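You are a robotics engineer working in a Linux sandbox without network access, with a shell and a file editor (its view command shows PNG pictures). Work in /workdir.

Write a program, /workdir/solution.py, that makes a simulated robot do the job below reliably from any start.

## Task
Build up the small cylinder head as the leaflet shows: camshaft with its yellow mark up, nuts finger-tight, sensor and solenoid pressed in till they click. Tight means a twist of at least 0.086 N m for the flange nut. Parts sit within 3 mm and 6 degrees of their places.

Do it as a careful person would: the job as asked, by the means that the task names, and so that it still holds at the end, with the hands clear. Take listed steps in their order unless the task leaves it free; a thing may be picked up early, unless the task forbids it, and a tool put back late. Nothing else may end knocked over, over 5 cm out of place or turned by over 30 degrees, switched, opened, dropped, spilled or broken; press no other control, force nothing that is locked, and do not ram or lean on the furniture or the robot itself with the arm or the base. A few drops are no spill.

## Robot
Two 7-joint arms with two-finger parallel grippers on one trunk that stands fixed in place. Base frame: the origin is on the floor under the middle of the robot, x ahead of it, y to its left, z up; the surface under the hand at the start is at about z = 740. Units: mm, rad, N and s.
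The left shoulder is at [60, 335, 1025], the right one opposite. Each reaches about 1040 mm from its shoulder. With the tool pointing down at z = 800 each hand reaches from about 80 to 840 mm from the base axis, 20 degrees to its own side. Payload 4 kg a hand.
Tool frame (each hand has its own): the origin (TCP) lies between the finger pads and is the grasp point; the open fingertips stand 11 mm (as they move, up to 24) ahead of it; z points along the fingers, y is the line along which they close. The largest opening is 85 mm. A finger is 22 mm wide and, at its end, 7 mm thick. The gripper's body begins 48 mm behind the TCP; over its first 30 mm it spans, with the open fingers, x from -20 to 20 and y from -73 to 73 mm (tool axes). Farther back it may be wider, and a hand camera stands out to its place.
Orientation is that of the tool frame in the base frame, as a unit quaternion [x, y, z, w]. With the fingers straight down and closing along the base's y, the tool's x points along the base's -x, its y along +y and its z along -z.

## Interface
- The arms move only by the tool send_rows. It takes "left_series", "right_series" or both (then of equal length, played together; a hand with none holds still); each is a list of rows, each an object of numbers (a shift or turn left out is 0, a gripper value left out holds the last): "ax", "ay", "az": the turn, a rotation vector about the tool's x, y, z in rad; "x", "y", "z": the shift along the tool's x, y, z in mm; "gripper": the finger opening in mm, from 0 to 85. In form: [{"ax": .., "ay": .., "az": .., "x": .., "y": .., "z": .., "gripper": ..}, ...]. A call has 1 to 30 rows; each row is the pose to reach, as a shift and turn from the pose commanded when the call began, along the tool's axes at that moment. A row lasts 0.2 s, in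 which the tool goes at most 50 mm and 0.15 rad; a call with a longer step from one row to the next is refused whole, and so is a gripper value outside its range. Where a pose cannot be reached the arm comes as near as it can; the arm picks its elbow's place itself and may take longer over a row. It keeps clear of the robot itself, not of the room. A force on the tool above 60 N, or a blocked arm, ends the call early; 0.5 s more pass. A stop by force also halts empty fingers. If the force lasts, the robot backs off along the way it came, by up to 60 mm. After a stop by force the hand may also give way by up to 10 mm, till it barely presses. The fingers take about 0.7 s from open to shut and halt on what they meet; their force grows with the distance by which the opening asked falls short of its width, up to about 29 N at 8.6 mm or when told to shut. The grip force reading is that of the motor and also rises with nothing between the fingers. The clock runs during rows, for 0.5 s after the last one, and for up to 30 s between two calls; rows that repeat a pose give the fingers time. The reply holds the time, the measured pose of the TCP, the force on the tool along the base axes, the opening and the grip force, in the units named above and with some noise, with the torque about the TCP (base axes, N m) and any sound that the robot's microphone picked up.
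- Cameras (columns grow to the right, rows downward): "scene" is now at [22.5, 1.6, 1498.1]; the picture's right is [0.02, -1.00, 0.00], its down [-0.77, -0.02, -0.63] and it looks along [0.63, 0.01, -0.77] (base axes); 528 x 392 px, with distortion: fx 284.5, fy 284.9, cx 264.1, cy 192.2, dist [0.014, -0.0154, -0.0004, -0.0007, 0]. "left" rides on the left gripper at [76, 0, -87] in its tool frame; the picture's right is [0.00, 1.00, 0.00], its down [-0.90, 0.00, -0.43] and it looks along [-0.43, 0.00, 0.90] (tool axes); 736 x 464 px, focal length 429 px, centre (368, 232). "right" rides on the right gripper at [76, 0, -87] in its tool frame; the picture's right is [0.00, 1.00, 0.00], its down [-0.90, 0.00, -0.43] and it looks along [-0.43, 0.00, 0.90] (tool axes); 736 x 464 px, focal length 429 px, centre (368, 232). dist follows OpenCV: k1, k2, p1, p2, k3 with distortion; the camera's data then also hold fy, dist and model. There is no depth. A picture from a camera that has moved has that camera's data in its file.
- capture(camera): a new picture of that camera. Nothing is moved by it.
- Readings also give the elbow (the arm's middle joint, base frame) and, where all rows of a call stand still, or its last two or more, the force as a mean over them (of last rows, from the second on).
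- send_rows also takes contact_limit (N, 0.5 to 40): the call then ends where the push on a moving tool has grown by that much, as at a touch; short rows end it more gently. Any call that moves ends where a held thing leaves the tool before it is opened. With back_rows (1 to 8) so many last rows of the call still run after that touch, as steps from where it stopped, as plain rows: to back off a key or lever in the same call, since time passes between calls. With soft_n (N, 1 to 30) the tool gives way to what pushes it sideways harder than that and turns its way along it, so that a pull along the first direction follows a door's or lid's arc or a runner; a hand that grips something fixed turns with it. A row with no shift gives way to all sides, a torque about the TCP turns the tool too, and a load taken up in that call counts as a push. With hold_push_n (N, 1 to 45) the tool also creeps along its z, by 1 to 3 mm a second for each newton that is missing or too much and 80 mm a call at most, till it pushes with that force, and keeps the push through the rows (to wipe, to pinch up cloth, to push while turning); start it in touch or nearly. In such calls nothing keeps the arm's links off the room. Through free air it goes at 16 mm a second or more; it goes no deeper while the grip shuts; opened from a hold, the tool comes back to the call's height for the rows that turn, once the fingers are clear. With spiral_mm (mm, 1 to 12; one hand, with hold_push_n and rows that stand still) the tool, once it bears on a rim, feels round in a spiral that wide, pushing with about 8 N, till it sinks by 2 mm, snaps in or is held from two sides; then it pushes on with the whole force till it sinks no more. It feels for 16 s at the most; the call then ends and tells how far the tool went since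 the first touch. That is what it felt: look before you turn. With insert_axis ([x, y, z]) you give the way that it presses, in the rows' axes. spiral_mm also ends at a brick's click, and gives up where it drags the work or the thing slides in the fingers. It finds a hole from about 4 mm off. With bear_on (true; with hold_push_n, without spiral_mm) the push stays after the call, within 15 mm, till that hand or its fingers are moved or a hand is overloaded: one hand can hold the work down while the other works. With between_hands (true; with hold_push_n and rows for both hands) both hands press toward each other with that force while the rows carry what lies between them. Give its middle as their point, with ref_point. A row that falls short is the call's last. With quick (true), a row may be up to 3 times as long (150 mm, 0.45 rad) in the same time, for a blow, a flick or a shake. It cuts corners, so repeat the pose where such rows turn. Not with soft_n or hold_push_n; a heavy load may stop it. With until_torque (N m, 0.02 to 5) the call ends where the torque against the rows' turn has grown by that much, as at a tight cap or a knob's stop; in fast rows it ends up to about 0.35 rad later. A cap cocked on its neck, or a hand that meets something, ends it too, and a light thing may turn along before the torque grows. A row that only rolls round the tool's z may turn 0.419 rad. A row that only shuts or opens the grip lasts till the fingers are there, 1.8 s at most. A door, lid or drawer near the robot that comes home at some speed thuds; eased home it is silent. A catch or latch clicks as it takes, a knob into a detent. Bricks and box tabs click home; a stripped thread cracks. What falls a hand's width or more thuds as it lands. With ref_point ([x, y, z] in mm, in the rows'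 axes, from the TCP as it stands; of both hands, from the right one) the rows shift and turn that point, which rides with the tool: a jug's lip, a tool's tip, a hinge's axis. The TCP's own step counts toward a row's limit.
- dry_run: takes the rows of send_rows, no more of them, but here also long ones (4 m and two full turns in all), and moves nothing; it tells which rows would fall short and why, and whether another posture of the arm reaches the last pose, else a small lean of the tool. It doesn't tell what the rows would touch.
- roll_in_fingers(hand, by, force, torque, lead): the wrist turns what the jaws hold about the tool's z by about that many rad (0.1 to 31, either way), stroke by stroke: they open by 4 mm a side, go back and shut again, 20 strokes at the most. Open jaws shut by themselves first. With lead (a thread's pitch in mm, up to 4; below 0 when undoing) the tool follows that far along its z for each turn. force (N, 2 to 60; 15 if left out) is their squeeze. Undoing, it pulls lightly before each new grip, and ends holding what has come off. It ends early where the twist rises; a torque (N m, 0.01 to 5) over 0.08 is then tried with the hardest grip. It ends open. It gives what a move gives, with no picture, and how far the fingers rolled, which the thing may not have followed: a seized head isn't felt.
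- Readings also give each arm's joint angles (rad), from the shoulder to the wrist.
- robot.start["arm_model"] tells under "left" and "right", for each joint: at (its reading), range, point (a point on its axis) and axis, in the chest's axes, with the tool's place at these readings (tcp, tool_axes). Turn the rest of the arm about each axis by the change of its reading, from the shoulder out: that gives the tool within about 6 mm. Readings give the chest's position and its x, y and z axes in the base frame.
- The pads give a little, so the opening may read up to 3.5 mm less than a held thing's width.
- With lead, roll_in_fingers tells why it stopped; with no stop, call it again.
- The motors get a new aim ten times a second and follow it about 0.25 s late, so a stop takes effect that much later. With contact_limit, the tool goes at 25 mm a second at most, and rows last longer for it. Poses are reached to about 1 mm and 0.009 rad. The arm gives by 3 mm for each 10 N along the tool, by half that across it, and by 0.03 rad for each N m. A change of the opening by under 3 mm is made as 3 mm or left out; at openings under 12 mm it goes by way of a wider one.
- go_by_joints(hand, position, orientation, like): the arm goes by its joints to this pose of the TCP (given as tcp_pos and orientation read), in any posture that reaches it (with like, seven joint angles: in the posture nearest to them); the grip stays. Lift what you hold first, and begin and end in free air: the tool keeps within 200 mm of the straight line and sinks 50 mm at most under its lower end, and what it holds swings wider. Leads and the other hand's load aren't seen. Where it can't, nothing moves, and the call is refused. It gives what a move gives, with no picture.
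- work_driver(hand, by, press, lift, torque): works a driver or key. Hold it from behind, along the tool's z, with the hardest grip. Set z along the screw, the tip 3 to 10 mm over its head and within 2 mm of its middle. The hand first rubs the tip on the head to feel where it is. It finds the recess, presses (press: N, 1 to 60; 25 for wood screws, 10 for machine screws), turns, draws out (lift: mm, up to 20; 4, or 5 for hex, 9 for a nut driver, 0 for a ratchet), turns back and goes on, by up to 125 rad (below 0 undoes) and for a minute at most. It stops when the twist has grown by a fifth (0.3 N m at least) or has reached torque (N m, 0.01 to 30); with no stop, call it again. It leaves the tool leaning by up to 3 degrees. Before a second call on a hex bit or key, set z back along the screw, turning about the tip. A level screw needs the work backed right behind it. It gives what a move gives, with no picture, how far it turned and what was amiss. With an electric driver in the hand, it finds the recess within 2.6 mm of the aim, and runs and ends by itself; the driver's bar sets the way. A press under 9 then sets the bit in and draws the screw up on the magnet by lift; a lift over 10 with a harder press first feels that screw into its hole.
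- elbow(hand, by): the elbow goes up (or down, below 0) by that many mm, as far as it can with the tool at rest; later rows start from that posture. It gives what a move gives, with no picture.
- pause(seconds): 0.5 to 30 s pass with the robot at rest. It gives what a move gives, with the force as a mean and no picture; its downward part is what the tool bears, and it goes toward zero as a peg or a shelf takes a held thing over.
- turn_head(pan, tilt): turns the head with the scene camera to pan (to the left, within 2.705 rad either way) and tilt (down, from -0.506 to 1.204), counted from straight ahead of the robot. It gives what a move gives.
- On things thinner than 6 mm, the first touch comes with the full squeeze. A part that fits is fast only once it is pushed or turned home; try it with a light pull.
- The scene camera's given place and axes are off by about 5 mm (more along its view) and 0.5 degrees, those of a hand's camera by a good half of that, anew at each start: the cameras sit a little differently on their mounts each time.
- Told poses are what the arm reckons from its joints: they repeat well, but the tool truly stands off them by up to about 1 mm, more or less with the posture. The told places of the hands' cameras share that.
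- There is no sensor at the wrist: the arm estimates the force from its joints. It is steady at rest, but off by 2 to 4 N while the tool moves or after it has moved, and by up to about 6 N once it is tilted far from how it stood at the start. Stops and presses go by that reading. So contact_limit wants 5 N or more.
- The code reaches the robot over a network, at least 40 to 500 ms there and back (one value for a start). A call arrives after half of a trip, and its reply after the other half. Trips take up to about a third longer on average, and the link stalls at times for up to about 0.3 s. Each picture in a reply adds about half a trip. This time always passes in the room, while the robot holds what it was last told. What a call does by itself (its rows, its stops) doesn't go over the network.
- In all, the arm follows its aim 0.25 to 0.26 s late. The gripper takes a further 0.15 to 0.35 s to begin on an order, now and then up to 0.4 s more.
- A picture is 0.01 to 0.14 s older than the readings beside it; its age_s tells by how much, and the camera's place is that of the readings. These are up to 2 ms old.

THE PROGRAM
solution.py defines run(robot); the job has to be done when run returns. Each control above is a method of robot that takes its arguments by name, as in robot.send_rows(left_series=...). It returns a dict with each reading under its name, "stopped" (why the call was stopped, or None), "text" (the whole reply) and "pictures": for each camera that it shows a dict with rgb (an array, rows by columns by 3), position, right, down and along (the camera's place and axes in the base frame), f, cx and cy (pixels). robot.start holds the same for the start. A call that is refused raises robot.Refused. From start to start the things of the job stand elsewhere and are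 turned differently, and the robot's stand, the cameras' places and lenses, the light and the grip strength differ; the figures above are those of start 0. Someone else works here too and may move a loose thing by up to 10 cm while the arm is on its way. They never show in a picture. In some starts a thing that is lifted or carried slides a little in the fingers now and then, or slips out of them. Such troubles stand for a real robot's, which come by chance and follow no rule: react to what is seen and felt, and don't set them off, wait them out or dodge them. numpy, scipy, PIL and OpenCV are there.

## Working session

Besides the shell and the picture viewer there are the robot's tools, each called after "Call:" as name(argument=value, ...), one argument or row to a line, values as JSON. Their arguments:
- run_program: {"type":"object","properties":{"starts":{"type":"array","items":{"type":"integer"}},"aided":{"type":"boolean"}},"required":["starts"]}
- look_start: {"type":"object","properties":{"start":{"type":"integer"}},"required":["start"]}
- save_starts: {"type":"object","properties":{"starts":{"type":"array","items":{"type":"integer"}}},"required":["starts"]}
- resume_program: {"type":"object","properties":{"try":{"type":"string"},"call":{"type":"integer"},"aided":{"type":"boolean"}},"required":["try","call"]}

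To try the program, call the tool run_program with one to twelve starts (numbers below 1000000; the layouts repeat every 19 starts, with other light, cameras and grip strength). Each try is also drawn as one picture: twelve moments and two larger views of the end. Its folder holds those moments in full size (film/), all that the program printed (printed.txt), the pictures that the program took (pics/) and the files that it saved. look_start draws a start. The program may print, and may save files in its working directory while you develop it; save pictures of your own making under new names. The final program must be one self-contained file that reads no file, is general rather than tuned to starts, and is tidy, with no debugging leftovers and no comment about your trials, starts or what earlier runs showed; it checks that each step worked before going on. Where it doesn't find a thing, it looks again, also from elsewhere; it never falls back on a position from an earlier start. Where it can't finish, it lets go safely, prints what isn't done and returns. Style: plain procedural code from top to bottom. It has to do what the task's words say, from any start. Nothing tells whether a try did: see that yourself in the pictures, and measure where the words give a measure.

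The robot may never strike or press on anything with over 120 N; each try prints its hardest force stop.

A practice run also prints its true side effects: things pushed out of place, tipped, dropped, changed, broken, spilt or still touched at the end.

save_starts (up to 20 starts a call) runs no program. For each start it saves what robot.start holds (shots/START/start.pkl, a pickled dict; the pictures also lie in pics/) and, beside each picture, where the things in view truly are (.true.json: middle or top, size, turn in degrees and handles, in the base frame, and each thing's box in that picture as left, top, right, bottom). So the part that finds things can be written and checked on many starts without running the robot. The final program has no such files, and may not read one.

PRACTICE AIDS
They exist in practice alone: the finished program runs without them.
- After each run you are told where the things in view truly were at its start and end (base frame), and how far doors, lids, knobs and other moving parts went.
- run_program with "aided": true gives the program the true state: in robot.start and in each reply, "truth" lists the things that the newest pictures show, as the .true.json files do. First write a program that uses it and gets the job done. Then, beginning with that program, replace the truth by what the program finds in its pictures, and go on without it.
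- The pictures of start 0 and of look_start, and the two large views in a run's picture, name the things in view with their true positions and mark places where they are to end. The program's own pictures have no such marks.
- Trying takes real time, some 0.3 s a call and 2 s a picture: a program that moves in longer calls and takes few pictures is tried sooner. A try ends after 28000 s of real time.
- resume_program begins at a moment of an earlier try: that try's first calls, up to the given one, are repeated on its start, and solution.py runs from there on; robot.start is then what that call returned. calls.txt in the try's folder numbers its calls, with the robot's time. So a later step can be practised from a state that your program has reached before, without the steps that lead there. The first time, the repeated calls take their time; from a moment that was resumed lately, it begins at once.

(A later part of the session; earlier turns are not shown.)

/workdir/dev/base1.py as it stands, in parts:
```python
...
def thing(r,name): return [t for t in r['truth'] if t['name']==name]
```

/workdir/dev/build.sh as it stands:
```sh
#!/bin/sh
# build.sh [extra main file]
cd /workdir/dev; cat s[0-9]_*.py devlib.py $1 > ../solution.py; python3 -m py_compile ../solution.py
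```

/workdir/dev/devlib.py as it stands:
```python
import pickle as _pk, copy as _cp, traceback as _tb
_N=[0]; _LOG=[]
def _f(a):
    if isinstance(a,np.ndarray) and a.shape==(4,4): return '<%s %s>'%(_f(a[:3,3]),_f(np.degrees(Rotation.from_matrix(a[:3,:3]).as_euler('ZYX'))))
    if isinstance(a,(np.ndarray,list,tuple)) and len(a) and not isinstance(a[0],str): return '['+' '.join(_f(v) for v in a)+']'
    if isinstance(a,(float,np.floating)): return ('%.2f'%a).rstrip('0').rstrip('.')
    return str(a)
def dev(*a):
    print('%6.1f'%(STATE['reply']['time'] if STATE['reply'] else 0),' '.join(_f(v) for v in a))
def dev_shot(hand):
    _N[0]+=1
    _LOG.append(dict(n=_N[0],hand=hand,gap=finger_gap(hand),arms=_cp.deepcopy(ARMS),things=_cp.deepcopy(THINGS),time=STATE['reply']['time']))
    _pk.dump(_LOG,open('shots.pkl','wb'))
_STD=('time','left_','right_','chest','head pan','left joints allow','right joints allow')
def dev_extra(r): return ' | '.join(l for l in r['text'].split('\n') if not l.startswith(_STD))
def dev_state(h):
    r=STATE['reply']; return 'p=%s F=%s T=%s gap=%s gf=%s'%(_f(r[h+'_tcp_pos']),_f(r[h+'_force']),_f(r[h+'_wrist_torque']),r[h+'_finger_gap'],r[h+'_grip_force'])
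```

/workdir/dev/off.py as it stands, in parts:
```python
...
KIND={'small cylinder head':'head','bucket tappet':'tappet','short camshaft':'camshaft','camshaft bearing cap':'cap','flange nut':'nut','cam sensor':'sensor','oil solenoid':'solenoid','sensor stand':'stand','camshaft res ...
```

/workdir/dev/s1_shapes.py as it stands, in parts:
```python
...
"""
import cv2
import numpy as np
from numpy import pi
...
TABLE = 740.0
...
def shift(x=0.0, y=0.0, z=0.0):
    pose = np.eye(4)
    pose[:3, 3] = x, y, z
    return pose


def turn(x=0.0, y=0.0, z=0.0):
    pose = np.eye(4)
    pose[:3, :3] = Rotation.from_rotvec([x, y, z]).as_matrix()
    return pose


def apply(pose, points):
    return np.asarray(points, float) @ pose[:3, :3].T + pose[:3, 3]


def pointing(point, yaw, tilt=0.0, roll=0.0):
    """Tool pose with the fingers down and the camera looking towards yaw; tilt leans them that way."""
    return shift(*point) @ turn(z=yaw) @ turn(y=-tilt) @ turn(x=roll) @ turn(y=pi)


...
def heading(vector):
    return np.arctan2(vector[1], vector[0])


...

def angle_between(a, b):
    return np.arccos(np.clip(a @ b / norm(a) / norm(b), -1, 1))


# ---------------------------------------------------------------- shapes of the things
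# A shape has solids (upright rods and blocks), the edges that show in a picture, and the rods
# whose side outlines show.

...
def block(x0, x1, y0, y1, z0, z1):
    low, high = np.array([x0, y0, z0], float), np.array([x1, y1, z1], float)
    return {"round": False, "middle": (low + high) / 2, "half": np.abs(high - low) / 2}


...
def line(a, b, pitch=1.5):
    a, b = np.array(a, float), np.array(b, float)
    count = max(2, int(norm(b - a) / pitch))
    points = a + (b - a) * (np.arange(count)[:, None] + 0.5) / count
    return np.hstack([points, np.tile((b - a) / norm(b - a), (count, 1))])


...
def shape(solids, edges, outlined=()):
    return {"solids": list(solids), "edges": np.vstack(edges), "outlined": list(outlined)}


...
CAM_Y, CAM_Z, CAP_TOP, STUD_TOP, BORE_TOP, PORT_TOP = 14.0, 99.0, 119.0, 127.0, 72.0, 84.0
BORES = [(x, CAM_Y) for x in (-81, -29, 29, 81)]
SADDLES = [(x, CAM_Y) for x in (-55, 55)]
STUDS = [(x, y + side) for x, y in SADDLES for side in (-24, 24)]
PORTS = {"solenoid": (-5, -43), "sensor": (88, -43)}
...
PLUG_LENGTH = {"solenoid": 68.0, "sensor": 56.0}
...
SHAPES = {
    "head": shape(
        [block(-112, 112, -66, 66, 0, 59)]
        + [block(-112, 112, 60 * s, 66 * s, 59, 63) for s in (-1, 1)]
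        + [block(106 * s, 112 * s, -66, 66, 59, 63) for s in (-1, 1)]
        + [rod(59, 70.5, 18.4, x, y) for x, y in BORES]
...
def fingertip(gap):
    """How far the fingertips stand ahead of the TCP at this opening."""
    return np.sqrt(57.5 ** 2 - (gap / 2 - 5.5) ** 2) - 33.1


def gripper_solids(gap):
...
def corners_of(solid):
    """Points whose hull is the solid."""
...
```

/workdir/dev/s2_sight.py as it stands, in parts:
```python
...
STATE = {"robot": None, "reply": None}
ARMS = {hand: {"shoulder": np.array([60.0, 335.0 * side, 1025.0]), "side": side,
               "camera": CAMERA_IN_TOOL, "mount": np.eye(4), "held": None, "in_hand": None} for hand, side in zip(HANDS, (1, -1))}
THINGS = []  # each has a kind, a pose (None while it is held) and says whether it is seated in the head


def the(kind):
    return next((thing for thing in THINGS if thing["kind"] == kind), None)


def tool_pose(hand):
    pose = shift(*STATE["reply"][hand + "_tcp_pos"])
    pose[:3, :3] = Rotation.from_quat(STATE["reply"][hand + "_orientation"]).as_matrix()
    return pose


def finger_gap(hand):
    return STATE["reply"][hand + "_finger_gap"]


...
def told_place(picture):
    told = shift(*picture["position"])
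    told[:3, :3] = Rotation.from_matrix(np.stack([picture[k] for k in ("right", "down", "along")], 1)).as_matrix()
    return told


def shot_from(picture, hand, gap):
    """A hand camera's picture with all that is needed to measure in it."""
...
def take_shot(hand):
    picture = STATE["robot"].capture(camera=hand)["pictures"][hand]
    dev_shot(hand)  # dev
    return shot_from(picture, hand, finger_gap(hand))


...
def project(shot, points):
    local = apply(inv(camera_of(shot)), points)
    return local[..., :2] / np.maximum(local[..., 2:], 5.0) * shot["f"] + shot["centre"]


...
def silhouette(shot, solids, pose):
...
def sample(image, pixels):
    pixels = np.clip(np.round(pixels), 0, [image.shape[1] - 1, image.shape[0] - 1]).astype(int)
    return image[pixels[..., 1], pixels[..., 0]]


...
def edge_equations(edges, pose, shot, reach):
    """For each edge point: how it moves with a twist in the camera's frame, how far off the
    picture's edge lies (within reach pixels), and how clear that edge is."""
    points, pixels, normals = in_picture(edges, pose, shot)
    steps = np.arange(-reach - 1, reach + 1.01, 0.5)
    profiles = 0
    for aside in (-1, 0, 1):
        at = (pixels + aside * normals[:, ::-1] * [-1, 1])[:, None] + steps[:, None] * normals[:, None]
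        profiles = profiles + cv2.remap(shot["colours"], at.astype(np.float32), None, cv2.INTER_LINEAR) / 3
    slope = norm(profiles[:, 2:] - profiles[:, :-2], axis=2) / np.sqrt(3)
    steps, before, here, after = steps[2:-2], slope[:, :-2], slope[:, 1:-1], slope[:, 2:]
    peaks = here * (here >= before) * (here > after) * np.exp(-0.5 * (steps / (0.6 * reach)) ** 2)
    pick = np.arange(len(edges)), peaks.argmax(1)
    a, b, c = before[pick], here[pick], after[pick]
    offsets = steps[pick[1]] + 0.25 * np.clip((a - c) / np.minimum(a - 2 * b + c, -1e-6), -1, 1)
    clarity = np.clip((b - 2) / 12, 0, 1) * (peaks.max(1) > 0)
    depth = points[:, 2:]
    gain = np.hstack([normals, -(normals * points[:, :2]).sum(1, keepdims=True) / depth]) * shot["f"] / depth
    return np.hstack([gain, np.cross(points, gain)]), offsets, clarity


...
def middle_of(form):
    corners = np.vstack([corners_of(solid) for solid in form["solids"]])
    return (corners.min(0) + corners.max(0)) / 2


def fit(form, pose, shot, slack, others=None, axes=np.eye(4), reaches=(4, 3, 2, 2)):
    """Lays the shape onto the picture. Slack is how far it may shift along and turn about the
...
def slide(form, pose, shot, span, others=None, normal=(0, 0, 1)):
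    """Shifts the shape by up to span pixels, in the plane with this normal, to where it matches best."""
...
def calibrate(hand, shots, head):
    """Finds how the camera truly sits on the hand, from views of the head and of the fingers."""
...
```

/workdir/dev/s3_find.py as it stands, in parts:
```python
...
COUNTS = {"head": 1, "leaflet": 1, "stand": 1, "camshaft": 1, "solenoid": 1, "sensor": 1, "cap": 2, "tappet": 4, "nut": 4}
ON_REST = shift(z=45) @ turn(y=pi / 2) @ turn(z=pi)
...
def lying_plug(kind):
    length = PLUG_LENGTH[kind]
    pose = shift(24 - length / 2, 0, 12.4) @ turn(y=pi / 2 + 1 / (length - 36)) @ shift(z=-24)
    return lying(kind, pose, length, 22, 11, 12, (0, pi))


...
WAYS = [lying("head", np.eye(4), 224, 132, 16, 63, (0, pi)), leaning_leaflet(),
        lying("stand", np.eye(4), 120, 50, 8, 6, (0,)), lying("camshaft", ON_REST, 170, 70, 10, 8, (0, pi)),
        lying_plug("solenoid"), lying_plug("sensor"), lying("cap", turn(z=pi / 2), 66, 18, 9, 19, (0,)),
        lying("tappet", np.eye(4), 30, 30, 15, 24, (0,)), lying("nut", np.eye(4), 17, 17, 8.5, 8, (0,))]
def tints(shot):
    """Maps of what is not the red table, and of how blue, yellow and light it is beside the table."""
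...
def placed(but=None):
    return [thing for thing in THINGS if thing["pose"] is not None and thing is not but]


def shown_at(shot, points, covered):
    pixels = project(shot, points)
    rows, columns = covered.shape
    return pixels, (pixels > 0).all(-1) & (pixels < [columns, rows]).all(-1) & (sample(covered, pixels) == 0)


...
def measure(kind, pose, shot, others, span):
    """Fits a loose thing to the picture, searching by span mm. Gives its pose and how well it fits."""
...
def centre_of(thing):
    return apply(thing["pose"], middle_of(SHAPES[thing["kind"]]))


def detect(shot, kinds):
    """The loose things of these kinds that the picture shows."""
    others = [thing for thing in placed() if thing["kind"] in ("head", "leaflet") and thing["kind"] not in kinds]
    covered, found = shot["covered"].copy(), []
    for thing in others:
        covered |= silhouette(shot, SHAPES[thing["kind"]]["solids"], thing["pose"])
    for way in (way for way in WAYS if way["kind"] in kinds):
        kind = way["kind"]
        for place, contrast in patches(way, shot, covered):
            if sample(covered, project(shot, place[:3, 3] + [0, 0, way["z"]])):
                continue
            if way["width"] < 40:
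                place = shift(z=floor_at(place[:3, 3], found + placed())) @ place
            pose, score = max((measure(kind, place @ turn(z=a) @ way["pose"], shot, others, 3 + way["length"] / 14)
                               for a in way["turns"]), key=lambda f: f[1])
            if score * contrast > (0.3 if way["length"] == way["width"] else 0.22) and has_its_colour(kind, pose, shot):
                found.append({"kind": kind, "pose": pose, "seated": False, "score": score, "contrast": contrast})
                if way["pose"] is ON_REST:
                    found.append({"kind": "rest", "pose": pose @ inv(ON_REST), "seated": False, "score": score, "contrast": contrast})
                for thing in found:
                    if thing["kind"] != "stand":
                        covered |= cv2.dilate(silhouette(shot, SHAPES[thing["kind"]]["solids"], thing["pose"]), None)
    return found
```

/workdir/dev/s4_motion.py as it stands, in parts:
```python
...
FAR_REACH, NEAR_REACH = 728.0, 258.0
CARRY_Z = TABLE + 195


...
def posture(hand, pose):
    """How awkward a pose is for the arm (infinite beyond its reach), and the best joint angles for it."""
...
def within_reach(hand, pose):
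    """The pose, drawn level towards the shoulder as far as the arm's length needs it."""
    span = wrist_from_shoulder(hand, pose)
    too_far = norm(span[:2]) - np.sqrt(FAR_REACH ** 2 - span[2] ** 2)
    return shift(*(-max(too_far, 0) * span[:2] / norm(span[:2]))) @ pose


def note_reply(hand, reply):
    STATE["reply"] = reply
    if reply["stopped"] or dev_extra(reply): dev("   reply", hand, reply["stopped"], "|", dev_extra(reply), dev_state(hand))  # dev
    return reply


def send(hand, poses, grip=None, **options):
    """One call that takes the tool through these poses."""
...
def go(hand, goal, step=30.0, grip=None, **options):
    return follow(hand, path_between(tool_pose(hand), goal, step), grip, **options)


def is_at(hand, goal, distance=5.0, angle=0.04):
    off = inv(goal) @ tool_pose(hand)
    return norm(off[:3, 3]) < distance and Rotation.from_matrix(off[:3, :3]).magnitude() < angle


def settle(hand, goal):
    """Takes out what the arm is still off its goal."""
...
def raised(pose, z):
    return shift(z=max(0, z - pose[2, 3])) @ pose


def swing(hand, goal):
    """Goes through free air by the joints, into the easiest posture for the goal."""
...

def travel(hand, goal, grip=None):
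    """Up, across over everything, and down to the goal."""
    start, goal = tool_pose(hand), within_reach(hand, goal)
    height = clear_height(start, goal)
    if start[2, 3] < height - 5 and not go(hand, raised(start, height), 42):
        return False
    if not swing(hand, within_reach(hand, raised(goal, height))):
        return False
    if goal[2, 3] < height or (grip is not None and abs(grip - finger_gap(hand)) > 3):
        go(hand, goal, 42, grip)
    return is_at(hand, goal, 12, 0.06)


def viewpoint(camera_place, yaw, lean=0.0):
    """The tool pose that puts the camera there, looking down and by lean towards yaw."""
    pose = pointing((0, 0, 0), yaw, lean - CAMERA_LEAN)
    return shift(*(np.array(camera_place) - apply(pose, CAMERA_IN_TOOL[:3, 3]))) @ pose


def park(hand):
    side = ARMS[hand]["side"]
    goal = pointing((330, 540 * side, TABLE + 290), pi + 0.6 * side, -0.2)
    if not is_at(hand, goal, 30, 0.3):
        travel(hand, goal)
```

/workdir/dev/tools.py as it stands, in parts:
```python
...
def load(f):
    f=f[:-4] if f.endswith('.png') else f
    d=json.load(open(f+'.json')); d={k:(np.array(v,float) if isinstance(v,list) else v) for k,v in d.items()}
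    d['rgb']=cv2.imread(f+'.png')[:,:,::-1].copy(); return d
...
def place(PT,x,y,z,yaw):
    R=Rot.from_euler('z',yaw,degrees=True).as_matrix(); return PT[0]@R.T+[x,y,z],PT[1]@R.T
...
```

View /tmp/a.png

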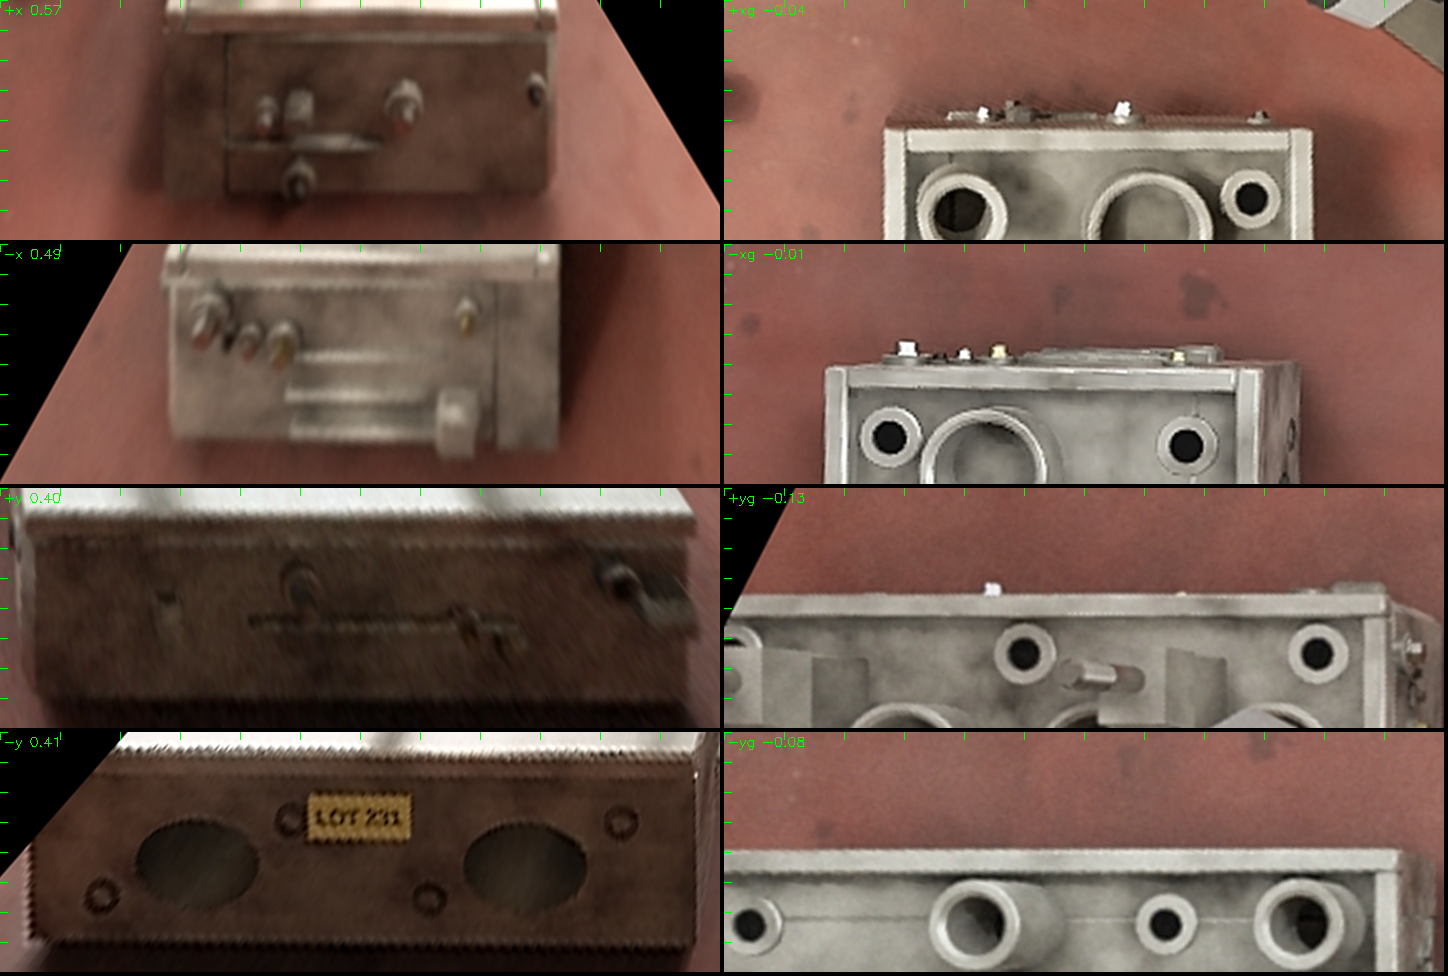

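```bash
cd /workdir/dev; python3 - <<'E'
s=open('s1_shapes.py').read()
s=s.replace("[block(-112, 112, -66, 66, 0, 59)]","[block(-112, 112, -66, 66, 0, 59), block(-116, 116, -66, 70, 0, 50)]")
s=s.replace('''def angle_between(a, b):
    return np.arccos(np.clip(a @ b / norm(a) / norm(b), -1, 1))
''','''def angle_between(a, b):
    return np.arccos(np.clip(a @ b / norm(a) / norm(b), -1, 1))


def cross(a, b):
    return np.array([a[1] * b[2] - a[2] * b[1], a[2] * b[0] - a[0] * b[2], a[0] * b[1] - a[1] * b[0]])
''')
open('s1_shapes.py','w').write(s)
s=open('s4_motion.py').read()
s=s.replace('np.cross(','cross(').replace('CARRY_Z = TABLE + 195\n','')
open('s4_motion.py','w').write(s)
E
cat > s5_plan.py <<'E'
# ---------------------------------------------------------------- room for the hand

MAP_CORNER, MAP_SIZE = np.array([0.0, -800.0]), (1600, 1250)
MARGINS = ((1, np.inf), (4, 2.0), (9, 0.6))


def height_map(things):
    """The height of what stands on each square millimetre of the table."""
    heights = np.zeros(MAP_SIZE, np.uint8)
    hulls = [apply(thing["pose"], corners_of(solid)) for thing in things for solid in SHAPES[thing["kind"]]["solids"]]
    for hull in sorted(hulls, key=lambda points: points[:, 2].max()):
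        cells = np.round(hull[:, :2] - MAP_CORNER).astype(np.int32)
        cv2.fillConvexPoly(heights, cv2.convexHull(cells), round(hull[:, 2].max() - TABLE))
    return heights


def obstacles(but=None):
    heights = height_map(placed(but))
    return [cv2.dilate(heights, cv2.getStructuringElement(cv2.MORPH_ELLIPSE, (2 * margin + 1,) * 2)) for margin, _ in MARGINS]


def clear_height(start, goal):
    """The height at which the hand passes over all that stands between these poses."""
    lane = np.zeros(MAP_SIZE, np.uint8)
    cv2.line(lane, *(np.round(pose[:2, 3] - MAP_CORNER).astype(int).tolist() for pose in (start, goal)), 1, 320)
    return TABLE + 105 + max(100.0, (height_map(placed()) * lane).max() if the("leaflet") else 218.0)


@cache
def gripper_points(gap):
    """Points all over the gripper; those far from the fingertips stand off a little more."""
    points = []
    for solid in gripper_solids(gap):
        far = solid["middle"][2] < -70
        half = solid["half"] + 3 * far
        axes = [np.linspace(-h, h, 2 + int(2 * h / (14 if far else 7))) for h in half]
        grid = np.stack(np.meshgrid(*axes), -1).reshape(-1, 3)
        grid = grid[(np.abs(grid) > half - 0.01).any(1)]
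        if solid["round"]:
            grid[:, :2] /= np.maximum(norm(grid[:, :2], axis=1, keepdims=True) / half[0], 1)
        points.append(solid["middle"] + grid)
    return np.vstack(points)


def tightness(tool, gaps, maps):
    """How tight a pose is for the gripper at these openings: infinite where it would touch."""
    points = apply(tool, np.vstack([gripper_points(gap) for gap in gaps]))
    points = points[points[:, 2] < TABLE + 220]
    for (_, cost), heights in zip(MARGINS, maps):
        if (points[:, 2] < TABLE + 0.8 + sample(heights, points[:, :2] - MAP_CORNER)).any():
            return cost
    return 0.0


# ---------------------------------------------------------------- ways to hold the parts

def hold(frame, width, low, tilt, cost, fits):
    """The tool's pose on a part: the fingers close along the frame's y, lean about it, and end at
    the height low. With some holds the part fits into the head; the others serve to move it."""
    aside = 7 * np.sin(tilt)
    tool = (frame @ shift(z=low + (11 - abs(aside)) * abs(np.sin(tilt))) @ pointing((0, 0, 0), 0, tilt)
            @ shift(-aside, 0, -fingertip(width)))
    return {"tool": tool, "width": width, "cost": cost, "fits": fits}


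def plug_holds():
    holds = []
    for yaw, way in ((0, 1), (pi, -1)):
        for lean in (0.95, 0.8, 0.45, 0, -0.45):
            frame = shift(z=37 - 14 * min(lean, 0)) @ turn(y=-pi / 2) @ shift(z=-12) @ turn(z=yaw)
            for low in (2, 6) if abs(lean) < 0.5 else (2,):
                holds.append(hold(frame, 23, low, -way * lean, low / 6 + abs(lean - 0.8) / 2, way > 0 and lean > 0.7))
    return holds


TILTS = (0, 0.25, -0.25, 0.5, -0.5, 0.78, -0.78)
HOLDS = {
    "tappet": [hold(np.eye(4), 30, 14.8, tilt, 25 * abs(tilt), True) for tilt in (0, 0.15, -0.15)]
    + [hold(np.eye(4), 30, 4, tilt, abs(tilt), False) for tilt in TILTS],
    "camshaft": [hold(shift(z=-7) @ inv(ON_REST)[:3, :3].T.T.tolist().__class__ and shift(z=-7) @ turn(z=pi + roll) @ turn(y=-pi / 2) @ turn(z=yaw), 23, -10, tilt, 0, True)
                 for yaw in () for roll in () for tilt in ()],
    "cap": [hold(np.eye(4), 66, 5, tilt, 4 * abs(tilt), abs(tilt) < 0.6) for tilt in TILTS]
    + [hold(turn(z=pi / 2), 18, 8, tilt, 0.5 + abs(tilt), False) for tilt in TILTS],
    "nut": [hold(np.eye(4), 13, 3.2, tilt, abs(tilt), tilt == 0) for tilt in TILTS],
    "solenoid": plug_holds(), "sensor": plug_holds(),
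}
SEATS = {
    "tappet": [shift(x, y, 59) for x, y in BORES],
    "camshaft": [shift(0, CAM_Y, CAM_Z - 45) @ ON_REST],
    "cap": [shift(x, y, CAM_Z) for x, y in SADDLES],
    "nut": [shift(x, y, CAP_TOP) for x, y in STUDS],
    "solenoid": [shift(*PORTS["solenoid"], PORT_TOP - 22)], "sensor": [shift(*PORTS["sensor"], PORT_TOP - 22)],
}
ENTRY = {"tappet": 13, "camshaft": 20, "cap": 28, "nut": 8, "solenoid": 22, "sensor": 22}  # how far above its seat a part first touches


def alike(kind, pose, anyhow=False):
    """The poses in which the part looks the same; anyhow, a nut's flats may point any way."""
    if kind in PLUG_LENGTH and abs(pose[2, 2]) < 0.7:
        return [pose @ turn(z=heading(pose[2, :2]) + pi + roll) for roll in (0, 0.15, -0.15, 0.35, -0.35)]
    count = {"camshaft": 1, "cap": 2, "nut": 24 if anyhow else 6}.get(kind, 24)
    return [pose @ turn(z=2 * pi * k / count) for k in range(count)]


def easiest(hand, grip, poses, maps, rise=0.0):
    """Of the part's poses, the one that is easiest with this hold: its cost, itself and the opening."""
    best = np.inf, None, None
    for pose in poses:
        tool = pose @ grip["tool"]
        if tool[2, 2] > -0.5:
            continue
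        cost = posture(hand, shift(z=rise) @ tool)[0] + 6 * abs(tool[2, 1])
        for extra, dearer in ((14, 0), (7, 0.8)):
            if cost + dearer < best[0]:
                total = cost + dearer + tightness(tool, (grip["width"], grip["width"] + extra), maps)
                if total < best[0]:
                    best = total, pose, grip["width"] + extra
    return best


def cheapest(plans):
    return min(plans, key=lambda plan: plan["cost"], default={"cost": np.inf})


def free_seats(kind):
    return [seat for seat in SEATS[kind] if not any(thing["seat"] is seat for thing in THINGS)]


def ways_into_head(kind, maps):
    """For each hand and hold that can fit such a part, the easiest free seat."""
    ways = []
    for hand in HANDS:
        for grip in (grip for grip in HOLDS[kind] if grip["fits"]):
            cost, seat = min(((easiest(hand, grip, alike(kind, the("head")["pose"] @ seat, True), maps, ENTRY[kind])[0], seat)
                              for seat in free_seats(kind)), key=lambda option: option[0])
            if cost < np.inf:
                ways.append({"hand": hand, "grip": grip, "seat": seat, "cost": cost + grip["cost"]})
    return ways


def with_pick(way, kind, pose, maps):
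    cost, pose, opening = easiest(way["hand"], way["grip"], alike(kind, pose), maps, 10)
    return {**way, "cost": way["cost"] + cost, "pick": pose, "opening": opening}


def free_spots(count):
    """Bare places on the table, those in easy reach of both hands first."""
    heights = height_map(placed())
    room = cv2.distanceTransform(np.uint8(BARE & (sample(heights, TABLE_GRID[..., :2] - MAP_CORNER) == 0)), cv2.DIST_L2, 5) * 10
    costs = norm(TABLE_GRID[..., :2] - [480, 0], axis=-1) + 5 * np.maximum(90 - room, 0) + 1e4 * (room < 45)
    spots = []
    while len(spots) < count and costs.min() < 1e4:
        spots.append(TABLE_GRID[np.unravel_index(costs.argmin(), costs.shape)])
        costs[norm(TABLE_GRID - spots[-1], axis=-1) < 70] = 1e4
    return spots


def plan_for(thing):
    """How to take the part: straight into a seat or, where that is awkward, first to a handier place."""
    kind, maps = thing["kind"], obstacles(thing)
    ways = ways_into_head(kind, maps)
    direct = cheapest(with_pick(way, kind, thing["pose"], maps) for way in ways)
    if not ways or direct["cost"] < cheapest(ways)["cost"] + 6:
        return direct
    picks = [with_pick({"hand": hand, "grip": grip, "seat": None, "cost": grip["cost"] + 3}, kind, thing["pose"], maps)
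             for hand in HANDS for grip in HOLDS[kind]]
    picks = sorted(picks, key=lambda plan: plan["cost"])[:6]
    plans, lies = [direct], next(way["pose"] for way in WAYS if way["kind"] == kind)
    for spot in free_spots(6):
        for yaw in np.arange(0, 2 * pi, pi / 6) if kind not in ("tappet", "nut") else (0,):
            pose = shift(*spot) @ turn(z=yaw) @ lies
            onwards = cheapest(with_pick(way, kind, pose, maps) for way in ways)["cost"]
            for pick in picks:
                if pick["cost"] + onwards < cheapest(plans)["cost"]:
                    cost = easiest(pick["hand"], pick["grip"], alike(kind, pose, True), maps, 10)[0]
                    plans.append({**pick, "cost": pick["cost"] + cost + onwards, "spot": pose})
    return cheapest(plans)
E
python3 - <<'E'
s=open('/workdir/dev/s5_plan.py').read()
i=s.index('    "camshaft": [hold(shift(z=-7) @ inv');j=s.index('    "cap": [hold(np.eye(4), 66')
s=s[:i]+'''    "camshaft": [hold(shift(z=-6) @ turn(z=pi + roll) @ turn(y=-pi / 2) @ turn(z=yaw), 23, -10, tilt, 6 * abs(tilt), True)
                 for yaw in (0, pi) for roll in (0, 0.2, -0.2) for tilt in (0, 0.2, -0.2)],
'''+s[j:]
open('/workdir/dev/s5_plan.py','w').write(s)
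s=open('/workdir/dev/s1_shapes.py').read()
s=s.replace('import cv2\n','from functools import cache\n\nimport cv2\n')
open('/workdir/dev/s1_shapes.py','w').write(s)
s=open('/workdir/dev/s2_sight.py').read()
s=s.replace('''THINGS = []  # each has a kind, a pose (None while it is held) and says whether it is seated in the head
''','''THINGS = []  # each has a kind, a pose (None while it is held) and, once it is in the head, a seat
TABLE_GRID = np.stack(np.meshgrid(np.arange(150.0, 1050, 10), np.arange(-700.0, 700, 10), TABLE), -1)[:, :, 0]
BARE = np.zeros(TABLE_GRID.shape[:2], bool)  # where the table was last seen bare
''')
open('/workdir/dev/s2_sight.py','w').write(s)
s=open('/workdir/dev/s3_find.py').read()
s=s.replace('"seated": False','"seat": None')
open('/workdir/dev/s3_find.py','w').write(s)
E
cat > /tmp/t3.py <<'E'
import sys; sys.path.insert(0,'/workdir/dev')
from off import *
def layout(n):
    T={}
    for f in glob.glob(f'/workdir/shots/{n}/**/*.true.json',recursive=True):
        d=json.load(open(f)); d=d['things'] if isinstance(d,dict) and 'things' in d else d
        for t in d: T[(t['name'],tuple(t['centre']))]=t
    return list(T.values())
def setup(n,flip=0):
    THINGS[:]=[]
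    for t in layout(n):
        k=KIND[t['name']]; P=shift(*t['centre'][:2],TABLE)@turn(z=np.radians(t['yaw']))
        if k=='rest': continue
        if k=='leaflet': P=P@shift(y=-127)
        if k=='camshaft': P=P@shift(15); THINGS.append(dict(kind='rest',pose=P,seat=None)); P=P@ON_REST
        if k in PLUG_LENGTH: P=shift(z=t['centre'][2]-752)@P@turn(z=flip)@lying_plug(k)['pose']
        THINGS.append(dict(kind=k,pose=P,seat=None))
    BARE[:]=(TABLE_GRID[...,0]>330)&(TABLE_GRID[...,0]<900)&(np.abs(TABLE_GRID[...,1])<500)
if __name__=='__main__':
  for n in map(int,sys.argv[1:]):
    setup(n,n*1.0); t0=time.time(); out=[]
    for kind in SEATS:
        while free_seats(kind):
            parts=[t for t in THINGS if t['kind']==kind and t['seat'] is None]
            if not parts: break
            t=parts[0]; p=plan_for(t)
            o='%s:'%kind[:3]
            if p['cost']==np.inf: out.append(o+'FAIL%s'%t['pose'][:2,3].round()); t['seat']=free_seats(kind)[0]; t['pose']=the('head')['pose']@t['seat']; continue
            if p['seat'] is None:
                o+='%s%.0f>'%(p['hand'][0],p['cost']); t['pose']=p['spot']; p=plan_for(t)
                if p.get('seat') is None: o+='AGAIN'; p['seat']=free_seats(kind)[0]
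            out.append(o+'%s%.1f'%(p['hand'][0],p['cost'])); t['seat']=p['seat']; t['pose']=the('head')['pose']@t['seat']
    print(n,'L' if the('leaflet') else '-','%.0fs'%(time.time()-t0),' '.join(out))
E
(python3 /tmp/t3.py 0 1 2 3 4 5 6 7 8 9 > /tmp/o1 2>&1 &  python3 /tmp/t3.py 10 11 12 13 14 15 16 17 18 > /tmp/o2 2>&1; wait; cat /tmp/o1 /tmp/o2)
```

```text
0 - 4s tap:r2.0 tap:r2.0 tap:r2.2 tap:r5>l2.0 cam:l0.0 cap:l0.6 cap:l0.6 nut:r2.9 nut:r2.1 nut:r2.6 nut:l2.5 sol:r0.3 sen:r5>r0.6
1 - 5s tap:l2.0 tap:r2.8 tap:l2.2 tap:l2.0 cam:l0.0 cap:l0.6 cap:l0.9 nut:l2.0 nut:r2.2 nut:r6>l2.0 nut:r2.3 sol:r1.6 sen:l5>l0.3
2 - 5s tap:l2.0 tap:r2.0 tap:r2.0 tap:r2.0 cam:l0.0 cap:l0.7 cap:l0.6 nut:r2.0 nut:r2.0 nut:r2.1 nut:r2.6 sol:r0.9 sen:r4>r0.3
3 - 3s tap:l2.0 tap:r2.0 tap:r2.2 tap:l2.0 cam:l0.0 cap:l1.6 cap:l0.7 nut:l2.1 nut:l2.0 nut:r2.1 nut:r2.1 sol:l2.0 sen:r0.4
4 - 4s tap:l2.0 tap:l4.0 tap:r2.0 tap:r2.0 cam:l0.0 cap:l0.6 cap:l0.6 nut:r2.0 nut:r2.0 nut:r2.4 nut:l2.0 sol:l0.9 sen:r0.9
5 - 3s tap:r2.1 tap:l2.0 tap:l3.5 tap:l2.1 cam:l0.0 cap:l0.6 cap:l0.6 nut:l2.1 nut:l2.0 nut:r2.1 nut:l2.0 sol:r1.7 sen:r1.2
6 L 4s tap:l2.0 tap:r2.1 tap:r2.3 tap:r2.6 cam:l0.0 cap:l1.2 cap:l0.6 nut:l2.0 nut:r2.0 nut:l2.0 nut:l2.3 sol:r4.1 sen:r5>l0.4
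7 - 6s tap:r2.0 tap:l2.0 tap:r2.0 tap:l2.4 cam:l0.5 cap:l0.6 cap:l0.6 nut:r2.0 nut:r2.0 nut:r3.6 nut:r5>l2.0 sol:r5>l0.4 sen:r4>r0.3
8 - 4s tap:r2.0 tap:r3.4 tap:r2.3 tap:r2.9 cam:l0.2 cap:l0.6 cap:r1.9 nut:r5>l2.0 nut:r2.0 nut:r2.3 nut:r2.7 sol:r5>l1.0 sen:r5>l0.3
9 - 4s tap:l2.0 tap:r6>l2.0 tap:r8.0 tap:r5>l2.0 cam:l0.0 cap:l0.6 cap:l1.4 nut:l2.0 nut:l2.0 nut:l2.7 nut:l2.1 sol:r3.4 sen:r4>l0.3
10 - 4s tap:r2.2 tap:r5.4 tap:r2.7 tap:l2.1 cam:l0.0 cap:l0.6 cap:l0.6 nut:r2.1 nut:l2.0 nut:l2.2 sol:l5>l0.4 sen:l1.4
11 L 3s tap:l2.0 tap:r2.0 tap:r2.0 tap:r2.0 cam:l0.0 cap:l0.6 cap:l0.7 nut:r2.0 nut:r2.0 nut:r2.0 nut:r2.0 sol:r0.7 sen:l4>l0.5
12 - 5s tap:r2.0 tap:r2.1 tap:r3.6 tap:l2.1 cam:l0.0 cap:l0.6 cap:l0.6 nut:r2.1 nut:l5>l2.0 nut:l2.5 nut:l2.9 sol:r5>l1.1 sen:l5>l1.5
13 - 4s tap:r4.4 tap:r2.0 tap:r2.0 tap:r2.0 cam:l0.1 cap:l2.0 cap:r0.6 nut:r2.0 nut:r2.0 nut:r2.0 nut:r2.4 sol:r4>r0.3 sen:r0.8
14 - 4s tap:l2.8 tap:r2.1 tap:r3.6 tap:r5>l2.0 cam:l0.0 cap:l2.0 cap:l2.0 nut:r2.9 nut:r2.9 nut:r6>l2.0 nut:r5>l2.0 sol:l6>l0.3 sen:l2.3
15 - 4s tap:r2.0 tap:l2.0 tap:r2.4 tap:l2.5 cam:l0.0 cap:l1.6 cap:l0.6 nut:r2.1 nut:r2.1 nut:r2.5 nut:r2.8 sol:l4>l0.5 sen:l1.5
16 - 4s tap:l2.0 tap:r2.0 tap:r2.0 tap:r2.0 cam:l0.0 cap:l0.6 cap:l0.7 nut:r2.0 nut:r2.0 nut:r2.0 nut:r2.0 sol:FAIL[ 460. -207.] sen:l1.5
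17 - 4s tap:l2.7 tap:l2.0 tap:r2.0 tap:r2.0 cam:l0.0 cap:l4>l0.6 cap:l0.6 nut:l4.0 nut:l2.2 nut:r2.6 nut:r2.0 sol:l1.5 sen:r1.8
18 - 4s tap:r2.0 tap:r2.1 tap:r2.3 tap:r5>l2.0 cam:l0.0 cap:l0.6 cap:l0.6 nut:r2.0 nut:r2.0 nut:r5>l2.0 nut:r6>l2.0 sol:r1.5 sen:l7>l1.1
```

```bash
cd /workdir/dev; cat >> s3_find.py <<'E'


def in_view(thing, shot):
    corners = np.vstack([corners_of(solid) for solid in SHAPES[thing["kind"]]["solids"]])
    return shown_at(shot, apply(thing["pose"], corners), shot["covered"])[1].mean() > 0.9


def note_things(shot, kinds):
    """Brings the list of things up to date with a picture from above."""
    stale = [thing for thing in placed() if thing["kind"] in kinds and thing["seat"] is None and in_view(thing, shot)]
    THINGS[:] = [thing for thing in THINGS if not any(thing is old for old in stale)]
    covered = shot["covered"].copy()
    for thing in placed():
        cover(covered, shot, thing)
    for thing in detect(shot, kinds, covered):
        THINGS[:] = [old for old in THINGS if not old["kind"] == thing["kind"] in ("stand", "rest")] + [thing]
    for thing in stale:
        if not sample(covered, project(shot, centre_of(thing))) and len(of_kind(thing["kind"])) < COUNTS[thing["kind"]]:
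            if measure(thing["kind"], thing["pose"], shot, placed(), 3)[1] > 0.5:
                THINGS.append(thing)
    pixels, shown = shown_at(shot, TABLE_GRID, shot["covered"])
    BARE[shown] = sample(tints(shot)["bare"], pixels[shown]) > 0
    dev("   things", *["%s%s%.2f" % (t["kind"][:3], _f(np.round(centre_of(t)[:2])), t["score"]) for t in placed() if t["seat"] is None and t["kind"] in kinds and in_view(t, shot)])  # dev
E
python3 - <<'E'
s=open('/workdir/dev/s3_find.py').read()
i=s.index('def detect(');j=s.index('    for way in (way for way in WAYS')
s=s[:i]+'''def cover(covered, shot, thing):
    """Marks the thing's pixels as explained, unless other parts may lie on it."""
    if thing["kind"] not in ("stand", "rest"):
        covered |= cv2.dilate(silhouette(shot, SHAPES[thing["kind"]]["solids"], thing["pose"]), None)


def detect(shot, kinds, covered):
    """The loose things of these kinds that the picture shows where it is not yet explained."""
    others, found = [thing for thing in placed() if thing["kind"] in ("head", "leaflet")], []
'''+s[j:]
s=s.replace('''                for thing in found:
                    if thing["kind"] != "stand":
                        covered |= cv2.dilate(silhouette(shot, SHAPES[thing["kind"]]["solids"], thing["pose"]), None)
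''','''                    covered |= silhouette(shot, SHAPES["rest"]["solids"], found[-1]["pose"])
''').replace('''                if way["pose"] is ON_REST:''','''                cover(covered, shot, found[-1])
                if way["pose"] is ON_REST:''')
open('/workdir/dev/s3_find.py','w').write(s)
s=open('/workdir/dev/s2_sight.py').read()
s=s.replace('''def the(kind):
    return next((thing for thing in THINGS if thing["kind"] == kind), None)
''','''def of_kind(kind):
    return [thing for thing in THINGS if thing["kind"] == kind]


def the(kind):
    return next(iter(of_kind(kind)), None)
''')
s=s.replace('''    picture = STATE["robot"].capture(camera=hand)["pictures"][hand]
    dev_shot(hand)  # dev
    return shot_from(picture, hand, finger_gap(hand))''','''    reply = STATE["robot"].capture(camera=hand)
    dev_shot(hand, reply)  # dev
    return shot_from(reply["pictures"][hand], hand, finger_gap(hand))''')
open('/workdir/dev/s2_sight.py','w').write(s)
s=open('/workdir/dev/devlib.py').read()
s=s.replace("def dev_shot(hand):","def dev_shot(hand,reply={}):").replace("time=STATE['reply']['time']))","time=STATE['reply']['time'],truth=reply.get('truth'),bare=np.packbits(BARE)))\n    print('       shot',_N[0]-1,hand)")
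s=s.replace("arms=_cp.deepcopy(ARMS),things=_cp.deepcopy(THINGS)","**_cp.deepcopy(dict(arms=ARMS,things=THINGS))")
open('/workdir/dev/devlib.py','w').write(s)
s=open('/workdir/dev/s4_motion.py').read()
s=s.replace('''    start, goal = tool_pose(hand), within_reach(hand, goal)
    height''','''    if ARMS[hand]["parked"]:
        park(HANDS[hand == "left"])
    start, goal = tool_pose(hand), within_reach(hand, goal)
    height''')
i=s.index('def travel(');j=s.index('def viewpoint(')
s=s[:i]+'''def travel(hand, goal, grip=None):
    """Up, across over everything, and down to the goal."""
    start, goal = tool_pose(hand), within_reach(hand, goal)
    height = clear_height(start, goal)
    if start[2, 3] < height - 5 and not go(hand, raised(start, height), 42):
        return False
    if not swing(hand, within_reach(hand, raised(goal, height))):
        return False
    if goal[2, 3] < height or (grip is not None and abs(grip - finger_gap(hand)) > 3):
        go(hand, goal, 42, grip)
    return is_at(hand, goal, 12, 0.06)


'''+s[j:]
s=s.rstrip()+'''


def make_way_for(hand):
    park("right" if hand == "left" else "left")
'''
open('/workdir/dev/s4_motion.py','w').write(s)
E
cat > s6_handle.py <<'E'
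# ---------------------------------------------------------------- looking round

LOOSE = ("stand", "camshaft", "solenoid", "sensor", "cap", "tappet", "nut")


class Stuck(Exception):
    """The job cannot go on."""


def look_down(hand, point, kinds=LOOSE, height=300, turned=0.0):
    """Looks at the table from above this point and notes what stands there."""
    outwards, maps = heading(np.array(point[:2]) - ARMS[hand]["shoulder"][:2]), obstacles()
    views = [(within_reach(hand, viewpoint((*point[:2], TABLE + height + more), outwards + pi + turned + aside)), abs(aside) + more / 40)
             for more in (0, 80) for aside in (0, 0.8, -0.8, 1.6, -1.6, 2.3, -2.3)]
    view = min(views, key=lambda v: v[1] + posture(hand, v[0])[0] + tightness(shift(z=-25) @ v[0], (85,), maps))[0]
    make_way_for(hand)
    travel(hand, view, 85)
    shot = take_shot(hand)
    note_things(shot, kinds)
    return shot


def find_head():
    for hand, point in (("left", (600, 110)), ("right", (600, -110)), ("left", (480, 250)), ("left", (700, 0))):
        look_down(hand, point, [kind for kind in ("head", "leaflet") if not the(kind)], 620)
        if the("head") and the("leaflet"):
            return
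    if not the("head"):
        raise Stuck("the cylinder head was not found")


def set_head(pose):
    the("head")["pose"] = pose
    for thing in THINGS:
        if thing["seat"] is not None:
            thing["pose"] = pose @ thing["seat"]


def get_to_know(hand):
    """Calibrates the hand's camera on the head."""
    for height in (375, 340, 420):
        head = the("head")["pose"]
        outwards = heading(head[:2, 3] - ARMS[hand]["shoulder"][:2])
        shots = []
        make_way_for(hand)
        for yaw in outwards + pi + np.array([-1.3, 0, 1.3]):
            travel(hand, viewpoint(head[:3, 3] + [10 * np.cos(yaw), 10 * np.sin(yaw), height], yaw), 85)
            shots.append(take_shot(hand))
        pose, score = calibrate(hand, shots, shift(*head[:2, 3], TABLE) @ turn(z=heading(head[:3, 0])))
        dev("score", score)  # dev
        if score > 0.6:
            return set_head(pose)
        ARMS[hand]["mount"] = np.eye(4)
        THINGS[:] = [thing for thing in THINGS if thing["kind"] != "head"]
        find_head()
    raise Stuck("the %s camera could not be calibrated" % hand)


def survey(hand):
    for x in (690, 420):
        look_down(hand, (x, 280 * ARMS[hand]["side"]), height=410)


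def search(kind):
    """Looks the table over, from closer and from other sides, till such a part turns up."""
    for height, turned in ((380, 0), (300, 1.2)):
        for x, y in ((560, -100), (560, 200), (400, -300), (400, 0), (400, 350), (650, 400), (780, 100), (780, -200), (620, -400)):
            look_down("left" if y > 50 else "right", (x, y), height=height, turned=turned)
            if loose(kind):
                return
    raise Stuck("no %s was found" % kind)


def loose(kind):
    return [thing for thing in placed() if thing["kind"] == kind and thing["seat"] is None]


def remeasure_head(shot):
    head = the("head")
    pose = slide(SHAPES["head"], head["pose"], shot, 7, placed(head))[0]
    pose, score = fit(SHAPES["head"], pose, shot, (3, 3, 1, 0.002, 0.002, 0.01), placed(head))
    dev("   head", inv(head["pose"]) @ pose, score)  # dev
    if score > 0.45:
        set_head(pose)
    return score > 0.45


# ---------------------------------------------------------------- taking and putting

def set_fingers(hand, gap):
    send(hand, [tool_pose(hand)], gap)


def feel_to(hand, goal, limit=7.0, pace=2.0):
    """Goes slowly to the goal and stops at a touch; gives the way that is left."""
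    start = tool_pose(hand)
    count = int(np.clip(norm(goal[:3, 3] - start[:3, 3]) / pace, 2, 30))
    reply = send(hand, [shift(*(start[:3, 3] - goal[:3, 3]) * (1 - k / count)) @ goal for k in range(1, count + 1)], contact_limit=limit)
    dev("   felt", inv(goal) @ tool_pose(hand), dev_state(hand))  # dev
    return norm(goal[:3, 3] - tool_pose(hand)[:3, 3]), reply["stopped"]


def holds_it(hand, width):
    return width - 4.5 < finger_gap(hand) < width + 3.0


def remeasure_held(shot):
    """Finds how the part truly lies in the fingers."""
    arm = ARMS[shot["hand"]]
    form, tool = SHAPES[arm["held"]["kind"]], shot["tool"]
    pose = slide(form, tool @ arm["in_hand"], shot, 10, normal=tool[:3, 2])[0]
    pose, score = fit(form, pose, shot, (3, 0.5, 1.5, 0.01, 0.08, 0.02), axes=tool, reaches=(6, 4, 3, 2, 2))
    dev("   held", inv(arm["in_hand"]) @ inv(tool) @ pose, "in tool", (inv(tool) @ pose)[:3, 3] - arm["in_hand"][:3, 3], score)  # dev
    if score > 0.25:
        arm["in_hand"] = inv(tool) @ pose
    return score > 0.25


def take(thing, plan):
    """Picks the part up; tells whether the hand now holds it."""
    hand, grip = plan["hand"], plan["grip"]
    make_way_for(hand)
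    if not travel(hand, plan["pick"] @ grip["tool"] @ shift(z=-75), plan["opening"]):
        return False
    pose, score = measure(thing["kind"], plan["pick"], take_shot(hand), placed(thing), 4)
    dev("   hover", pose[:3, 3] - plan["pick"][:3, 3], inv(plan["pick"]) @ pose, score)  # dev
    if score < 0.25:
        return False
    thing["pose"], tool = pose, pose @ grip["tool"]
    above = tool @ shift(z=-28)
    go(hand, above)
    settle(hand, above)
    left_over, stopped = feel_to(hand, tool, pace=3.5)
    if left_over < 3:
        set_fingers(hand, 0)
        dev("   shut", dev_state(hand))  # dev
        if holds_it(hand, grip["width"]):
            in_hand = inv(tool_pose(hand)) @ pose
            in_hand[1, 3] -= apply(in_hand, middle_of(SHAPES[thing["kind"]]))[1]
            ARMS[hand].update(held=thing, in_hand=in_hand, width=grip["width"])
            thing["pose"] = None
            go(hand, shift(z=45) @ tool_pose(hand), 15)
            return still_held(hand)
        set_fingers(hand, plan["opening"])
    go(hand, tool @ shift(z=-75))
    return False


def still_held(hand):
    """Whether the part is still in the fingers; one that is gone has to be found anew."""
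    arm = ARMS[hand]
    if not holds_it(hand, arm["width"]):
        dev("LOST", dev_state(hand))  # dev
        THINGS[:] = [thing for thing in THINGS if thing is not arm["held"]]
        arm["held"] = None
    return arm["held"] is not None


def let_go(hand, opening):
    """Opens the fingers and draws them off the part."""
    arm = ARMS[hand]
    arm["held"]["pose"] = tool_pose(hand) @ arm["in_hand"]
    arm["held"] = None
    set_fingers(hand, opening)
    go(hand, tool_pose(hand) @ shift(z=-60), 15)


def bring_over(hand, pose, rise, maps):
    """Carries the part to above its goal; gives the goal as it is easiest to reach, and the opening."""
    arm = ARMS[hand]
    grip = {"tool": inv(arm["in_hand"]), "width": arm["width"]}
    cost, goal, opening = easiest(hand, grip, alike(arm["held"]["kind"], pose, True), maps, rise)
    if cost == np.inf:
        return None, None
    arrived = travel(hand, shift(z=rise + 25) @ goal @ grip["tool"])
    return (goal, opening) if still_held(hand) and arrived else (None, None)


def put_down(hand, spot):
    arm = ARMS[hand]
    goal, opening = bring_over(hand, spot, 15, obstacles())
    if goal is None:
        return False
    remeasure_held(take_shot(hand))
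    tool = goal @ inv(arm["in_hand"])
    go(hand, shift(z=10) @ tool)
    feel_to(hand, shift(z=-1.5) @ tool, 5, 1.2)
    let_go(hand, opening)
    return True


def set_in(hand, seat):
    """Sets the held part into its seat in the head."""
    arm, thing = ARMS[hand], ARMS[hand]["held"]
    kind = thing["kind"]
    goal, opening = bring_over(hand, the("head")["pose"] @ seat, ENTRY[kind], obstacles())
    if goal is None:
        return False
    turned_seat = inv(the("head")["pose"]) @ goal
    shot = take_shot(hand)
    remeasure_held(shot)
    remeasure_head(shot)
    above = shift(z=ENTRY[kind] + 4) @ the("head")["pose"] @ turned_seat @ inv(arm["in_hand"])
    go(hand, above, 15)
    settle(hand, above)
    shot = take_shot(hand)
    remeasure_held(shot)
    remeasure_head(shot)
    tool = the("head")["pose"] @ turned_seat @ inv(arm["in_hand"])
    settle(hand, shift(z=ENTRY[kind] + 4) @ tool)
    feel_to(hand, shift(z=-2) @ tool, 7, 1.3)
    dev("   short of seat", (tool_pose(hand) @ arm["in_hand"])[2, 3] - (the("head")["pose"] @ seat)[2, 3])  # dev
    take_shot(hand)  # dev
    if kind == "nut":
        for _ in range(3):
            reply = note_reply(hand, STATE["robot"].roll_in_fingers(hand=hand, by=31, lead=1.25, torque=0.2))
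            dev("   rolled", inv(tool) @ tool_pose(hand), reply["text"])  # dev
            take_shot(hand)  # dev
            if "twist" in reply["text"] or reply["stopped"]:
                break
    let_go(hand, opening)
    thing["seat"] = seat
    set_head(the("head")["pose"])
    if kind in PLUG_LENGTH:
        press_home(hand, thing)
    take_shot(hand)  # dev
    return True


def press_home(hand, thing):
    top = thing["pose"] @ shift(z=PLUG_LENGTH[thing["kind"]])
    maps = obstacles(thing)
    options = [(h, pointing(top[:3, 3], yaw) @ shift(z=-fingertip(0))) for h in HANDS for yaw in np.arange(0, 2 * pi, pi / 6)]
    hand, tool = min(options, key=lambda o: posture(o[0], shift(z=20) @ o[1])[0] + tightness(o[1], (0,), maps) + (o[0] != hand))
    make_way_for(hand)
    travel(hand, shift(z=50) @ tool, 0)
    take_shot(hand)  # dev
    go(hand, shift(z=20) @ tool)
    settle(hand, shift(z=20) @ tool)
    feel_to(hand, shift(z=-2) @ tool, 6, 1.3)
    for force in (20, 35, 45):
        reply = send(hand, [tool_pose(hand)] * 10, hold_push_n=force)
        dev("   pressed", force, inv(tool) @ tool_pose(hand), dev_state(hand))  # dev
        if "click" in reply["text"]:
            break
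    go(hand, shift(z=70) @ tool, 15)


def fit_one(kind):
    """One try at bringing a part of this kind a step nearer to its seat."""
    if not loose(kind):
        search(kind)
    plans = [{**plan_for(thing), "thing": thing} for thing in loose(kind)]
    plan = cheapest(plans)
    if plan["cost"] == np.inf:
        raise Stuck("no way to take a %s" % kind)
    place = centre_of(plan["thing"])
    look_down(plan["hand"], place)
    near = [thing for thing in loose(kind) if norm(centre_of(thing) - place) < 15]
    if not near:
        return
    plan = plan_for(near[0])
    dev("PLAN", kind, plan["cost"], plan.get("hand"), "seat" if plan.get("seat") is not None else plan.get("spot"))  # dev
    if plan["cost"] < np.inf and take(near[0], plan):
        if plan["seat"] is None:
            put_down(plan["hand"], plan["spot"])
        else:
            set_in(plan["hand"], plan["seat"])


def run(robot):
    STATE.update(robot=robot, reply=robot.start)
    for hand in HANDS:
        ARMS[hand]["camera"] = inv(tool_pose(hand)) @ told_place(robot.start["pictures"][hand])
    try:
        find_head()
        for hand in HANDS:
            get_to_know(hand)
            survey(hand)
        for kind in SEATS:
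            for _ in range(2 * len(SEATS[kind]) + 2):
                if free_seats(kind):
                    fit_one(kind)
                if any(ARMS[hand]["held"] for hand in HANDS):
                    raise Stuck("still holding")
    except Stuck as why:
        print("Not done:", why)
    look_down("left", the("head")["pose"][:3, 3], height=330)  # dev
    for hand in HANDS:
        park(hand)
    print("." * 3000)  # dev
E
./build.sh
```

```text
(no output)
```

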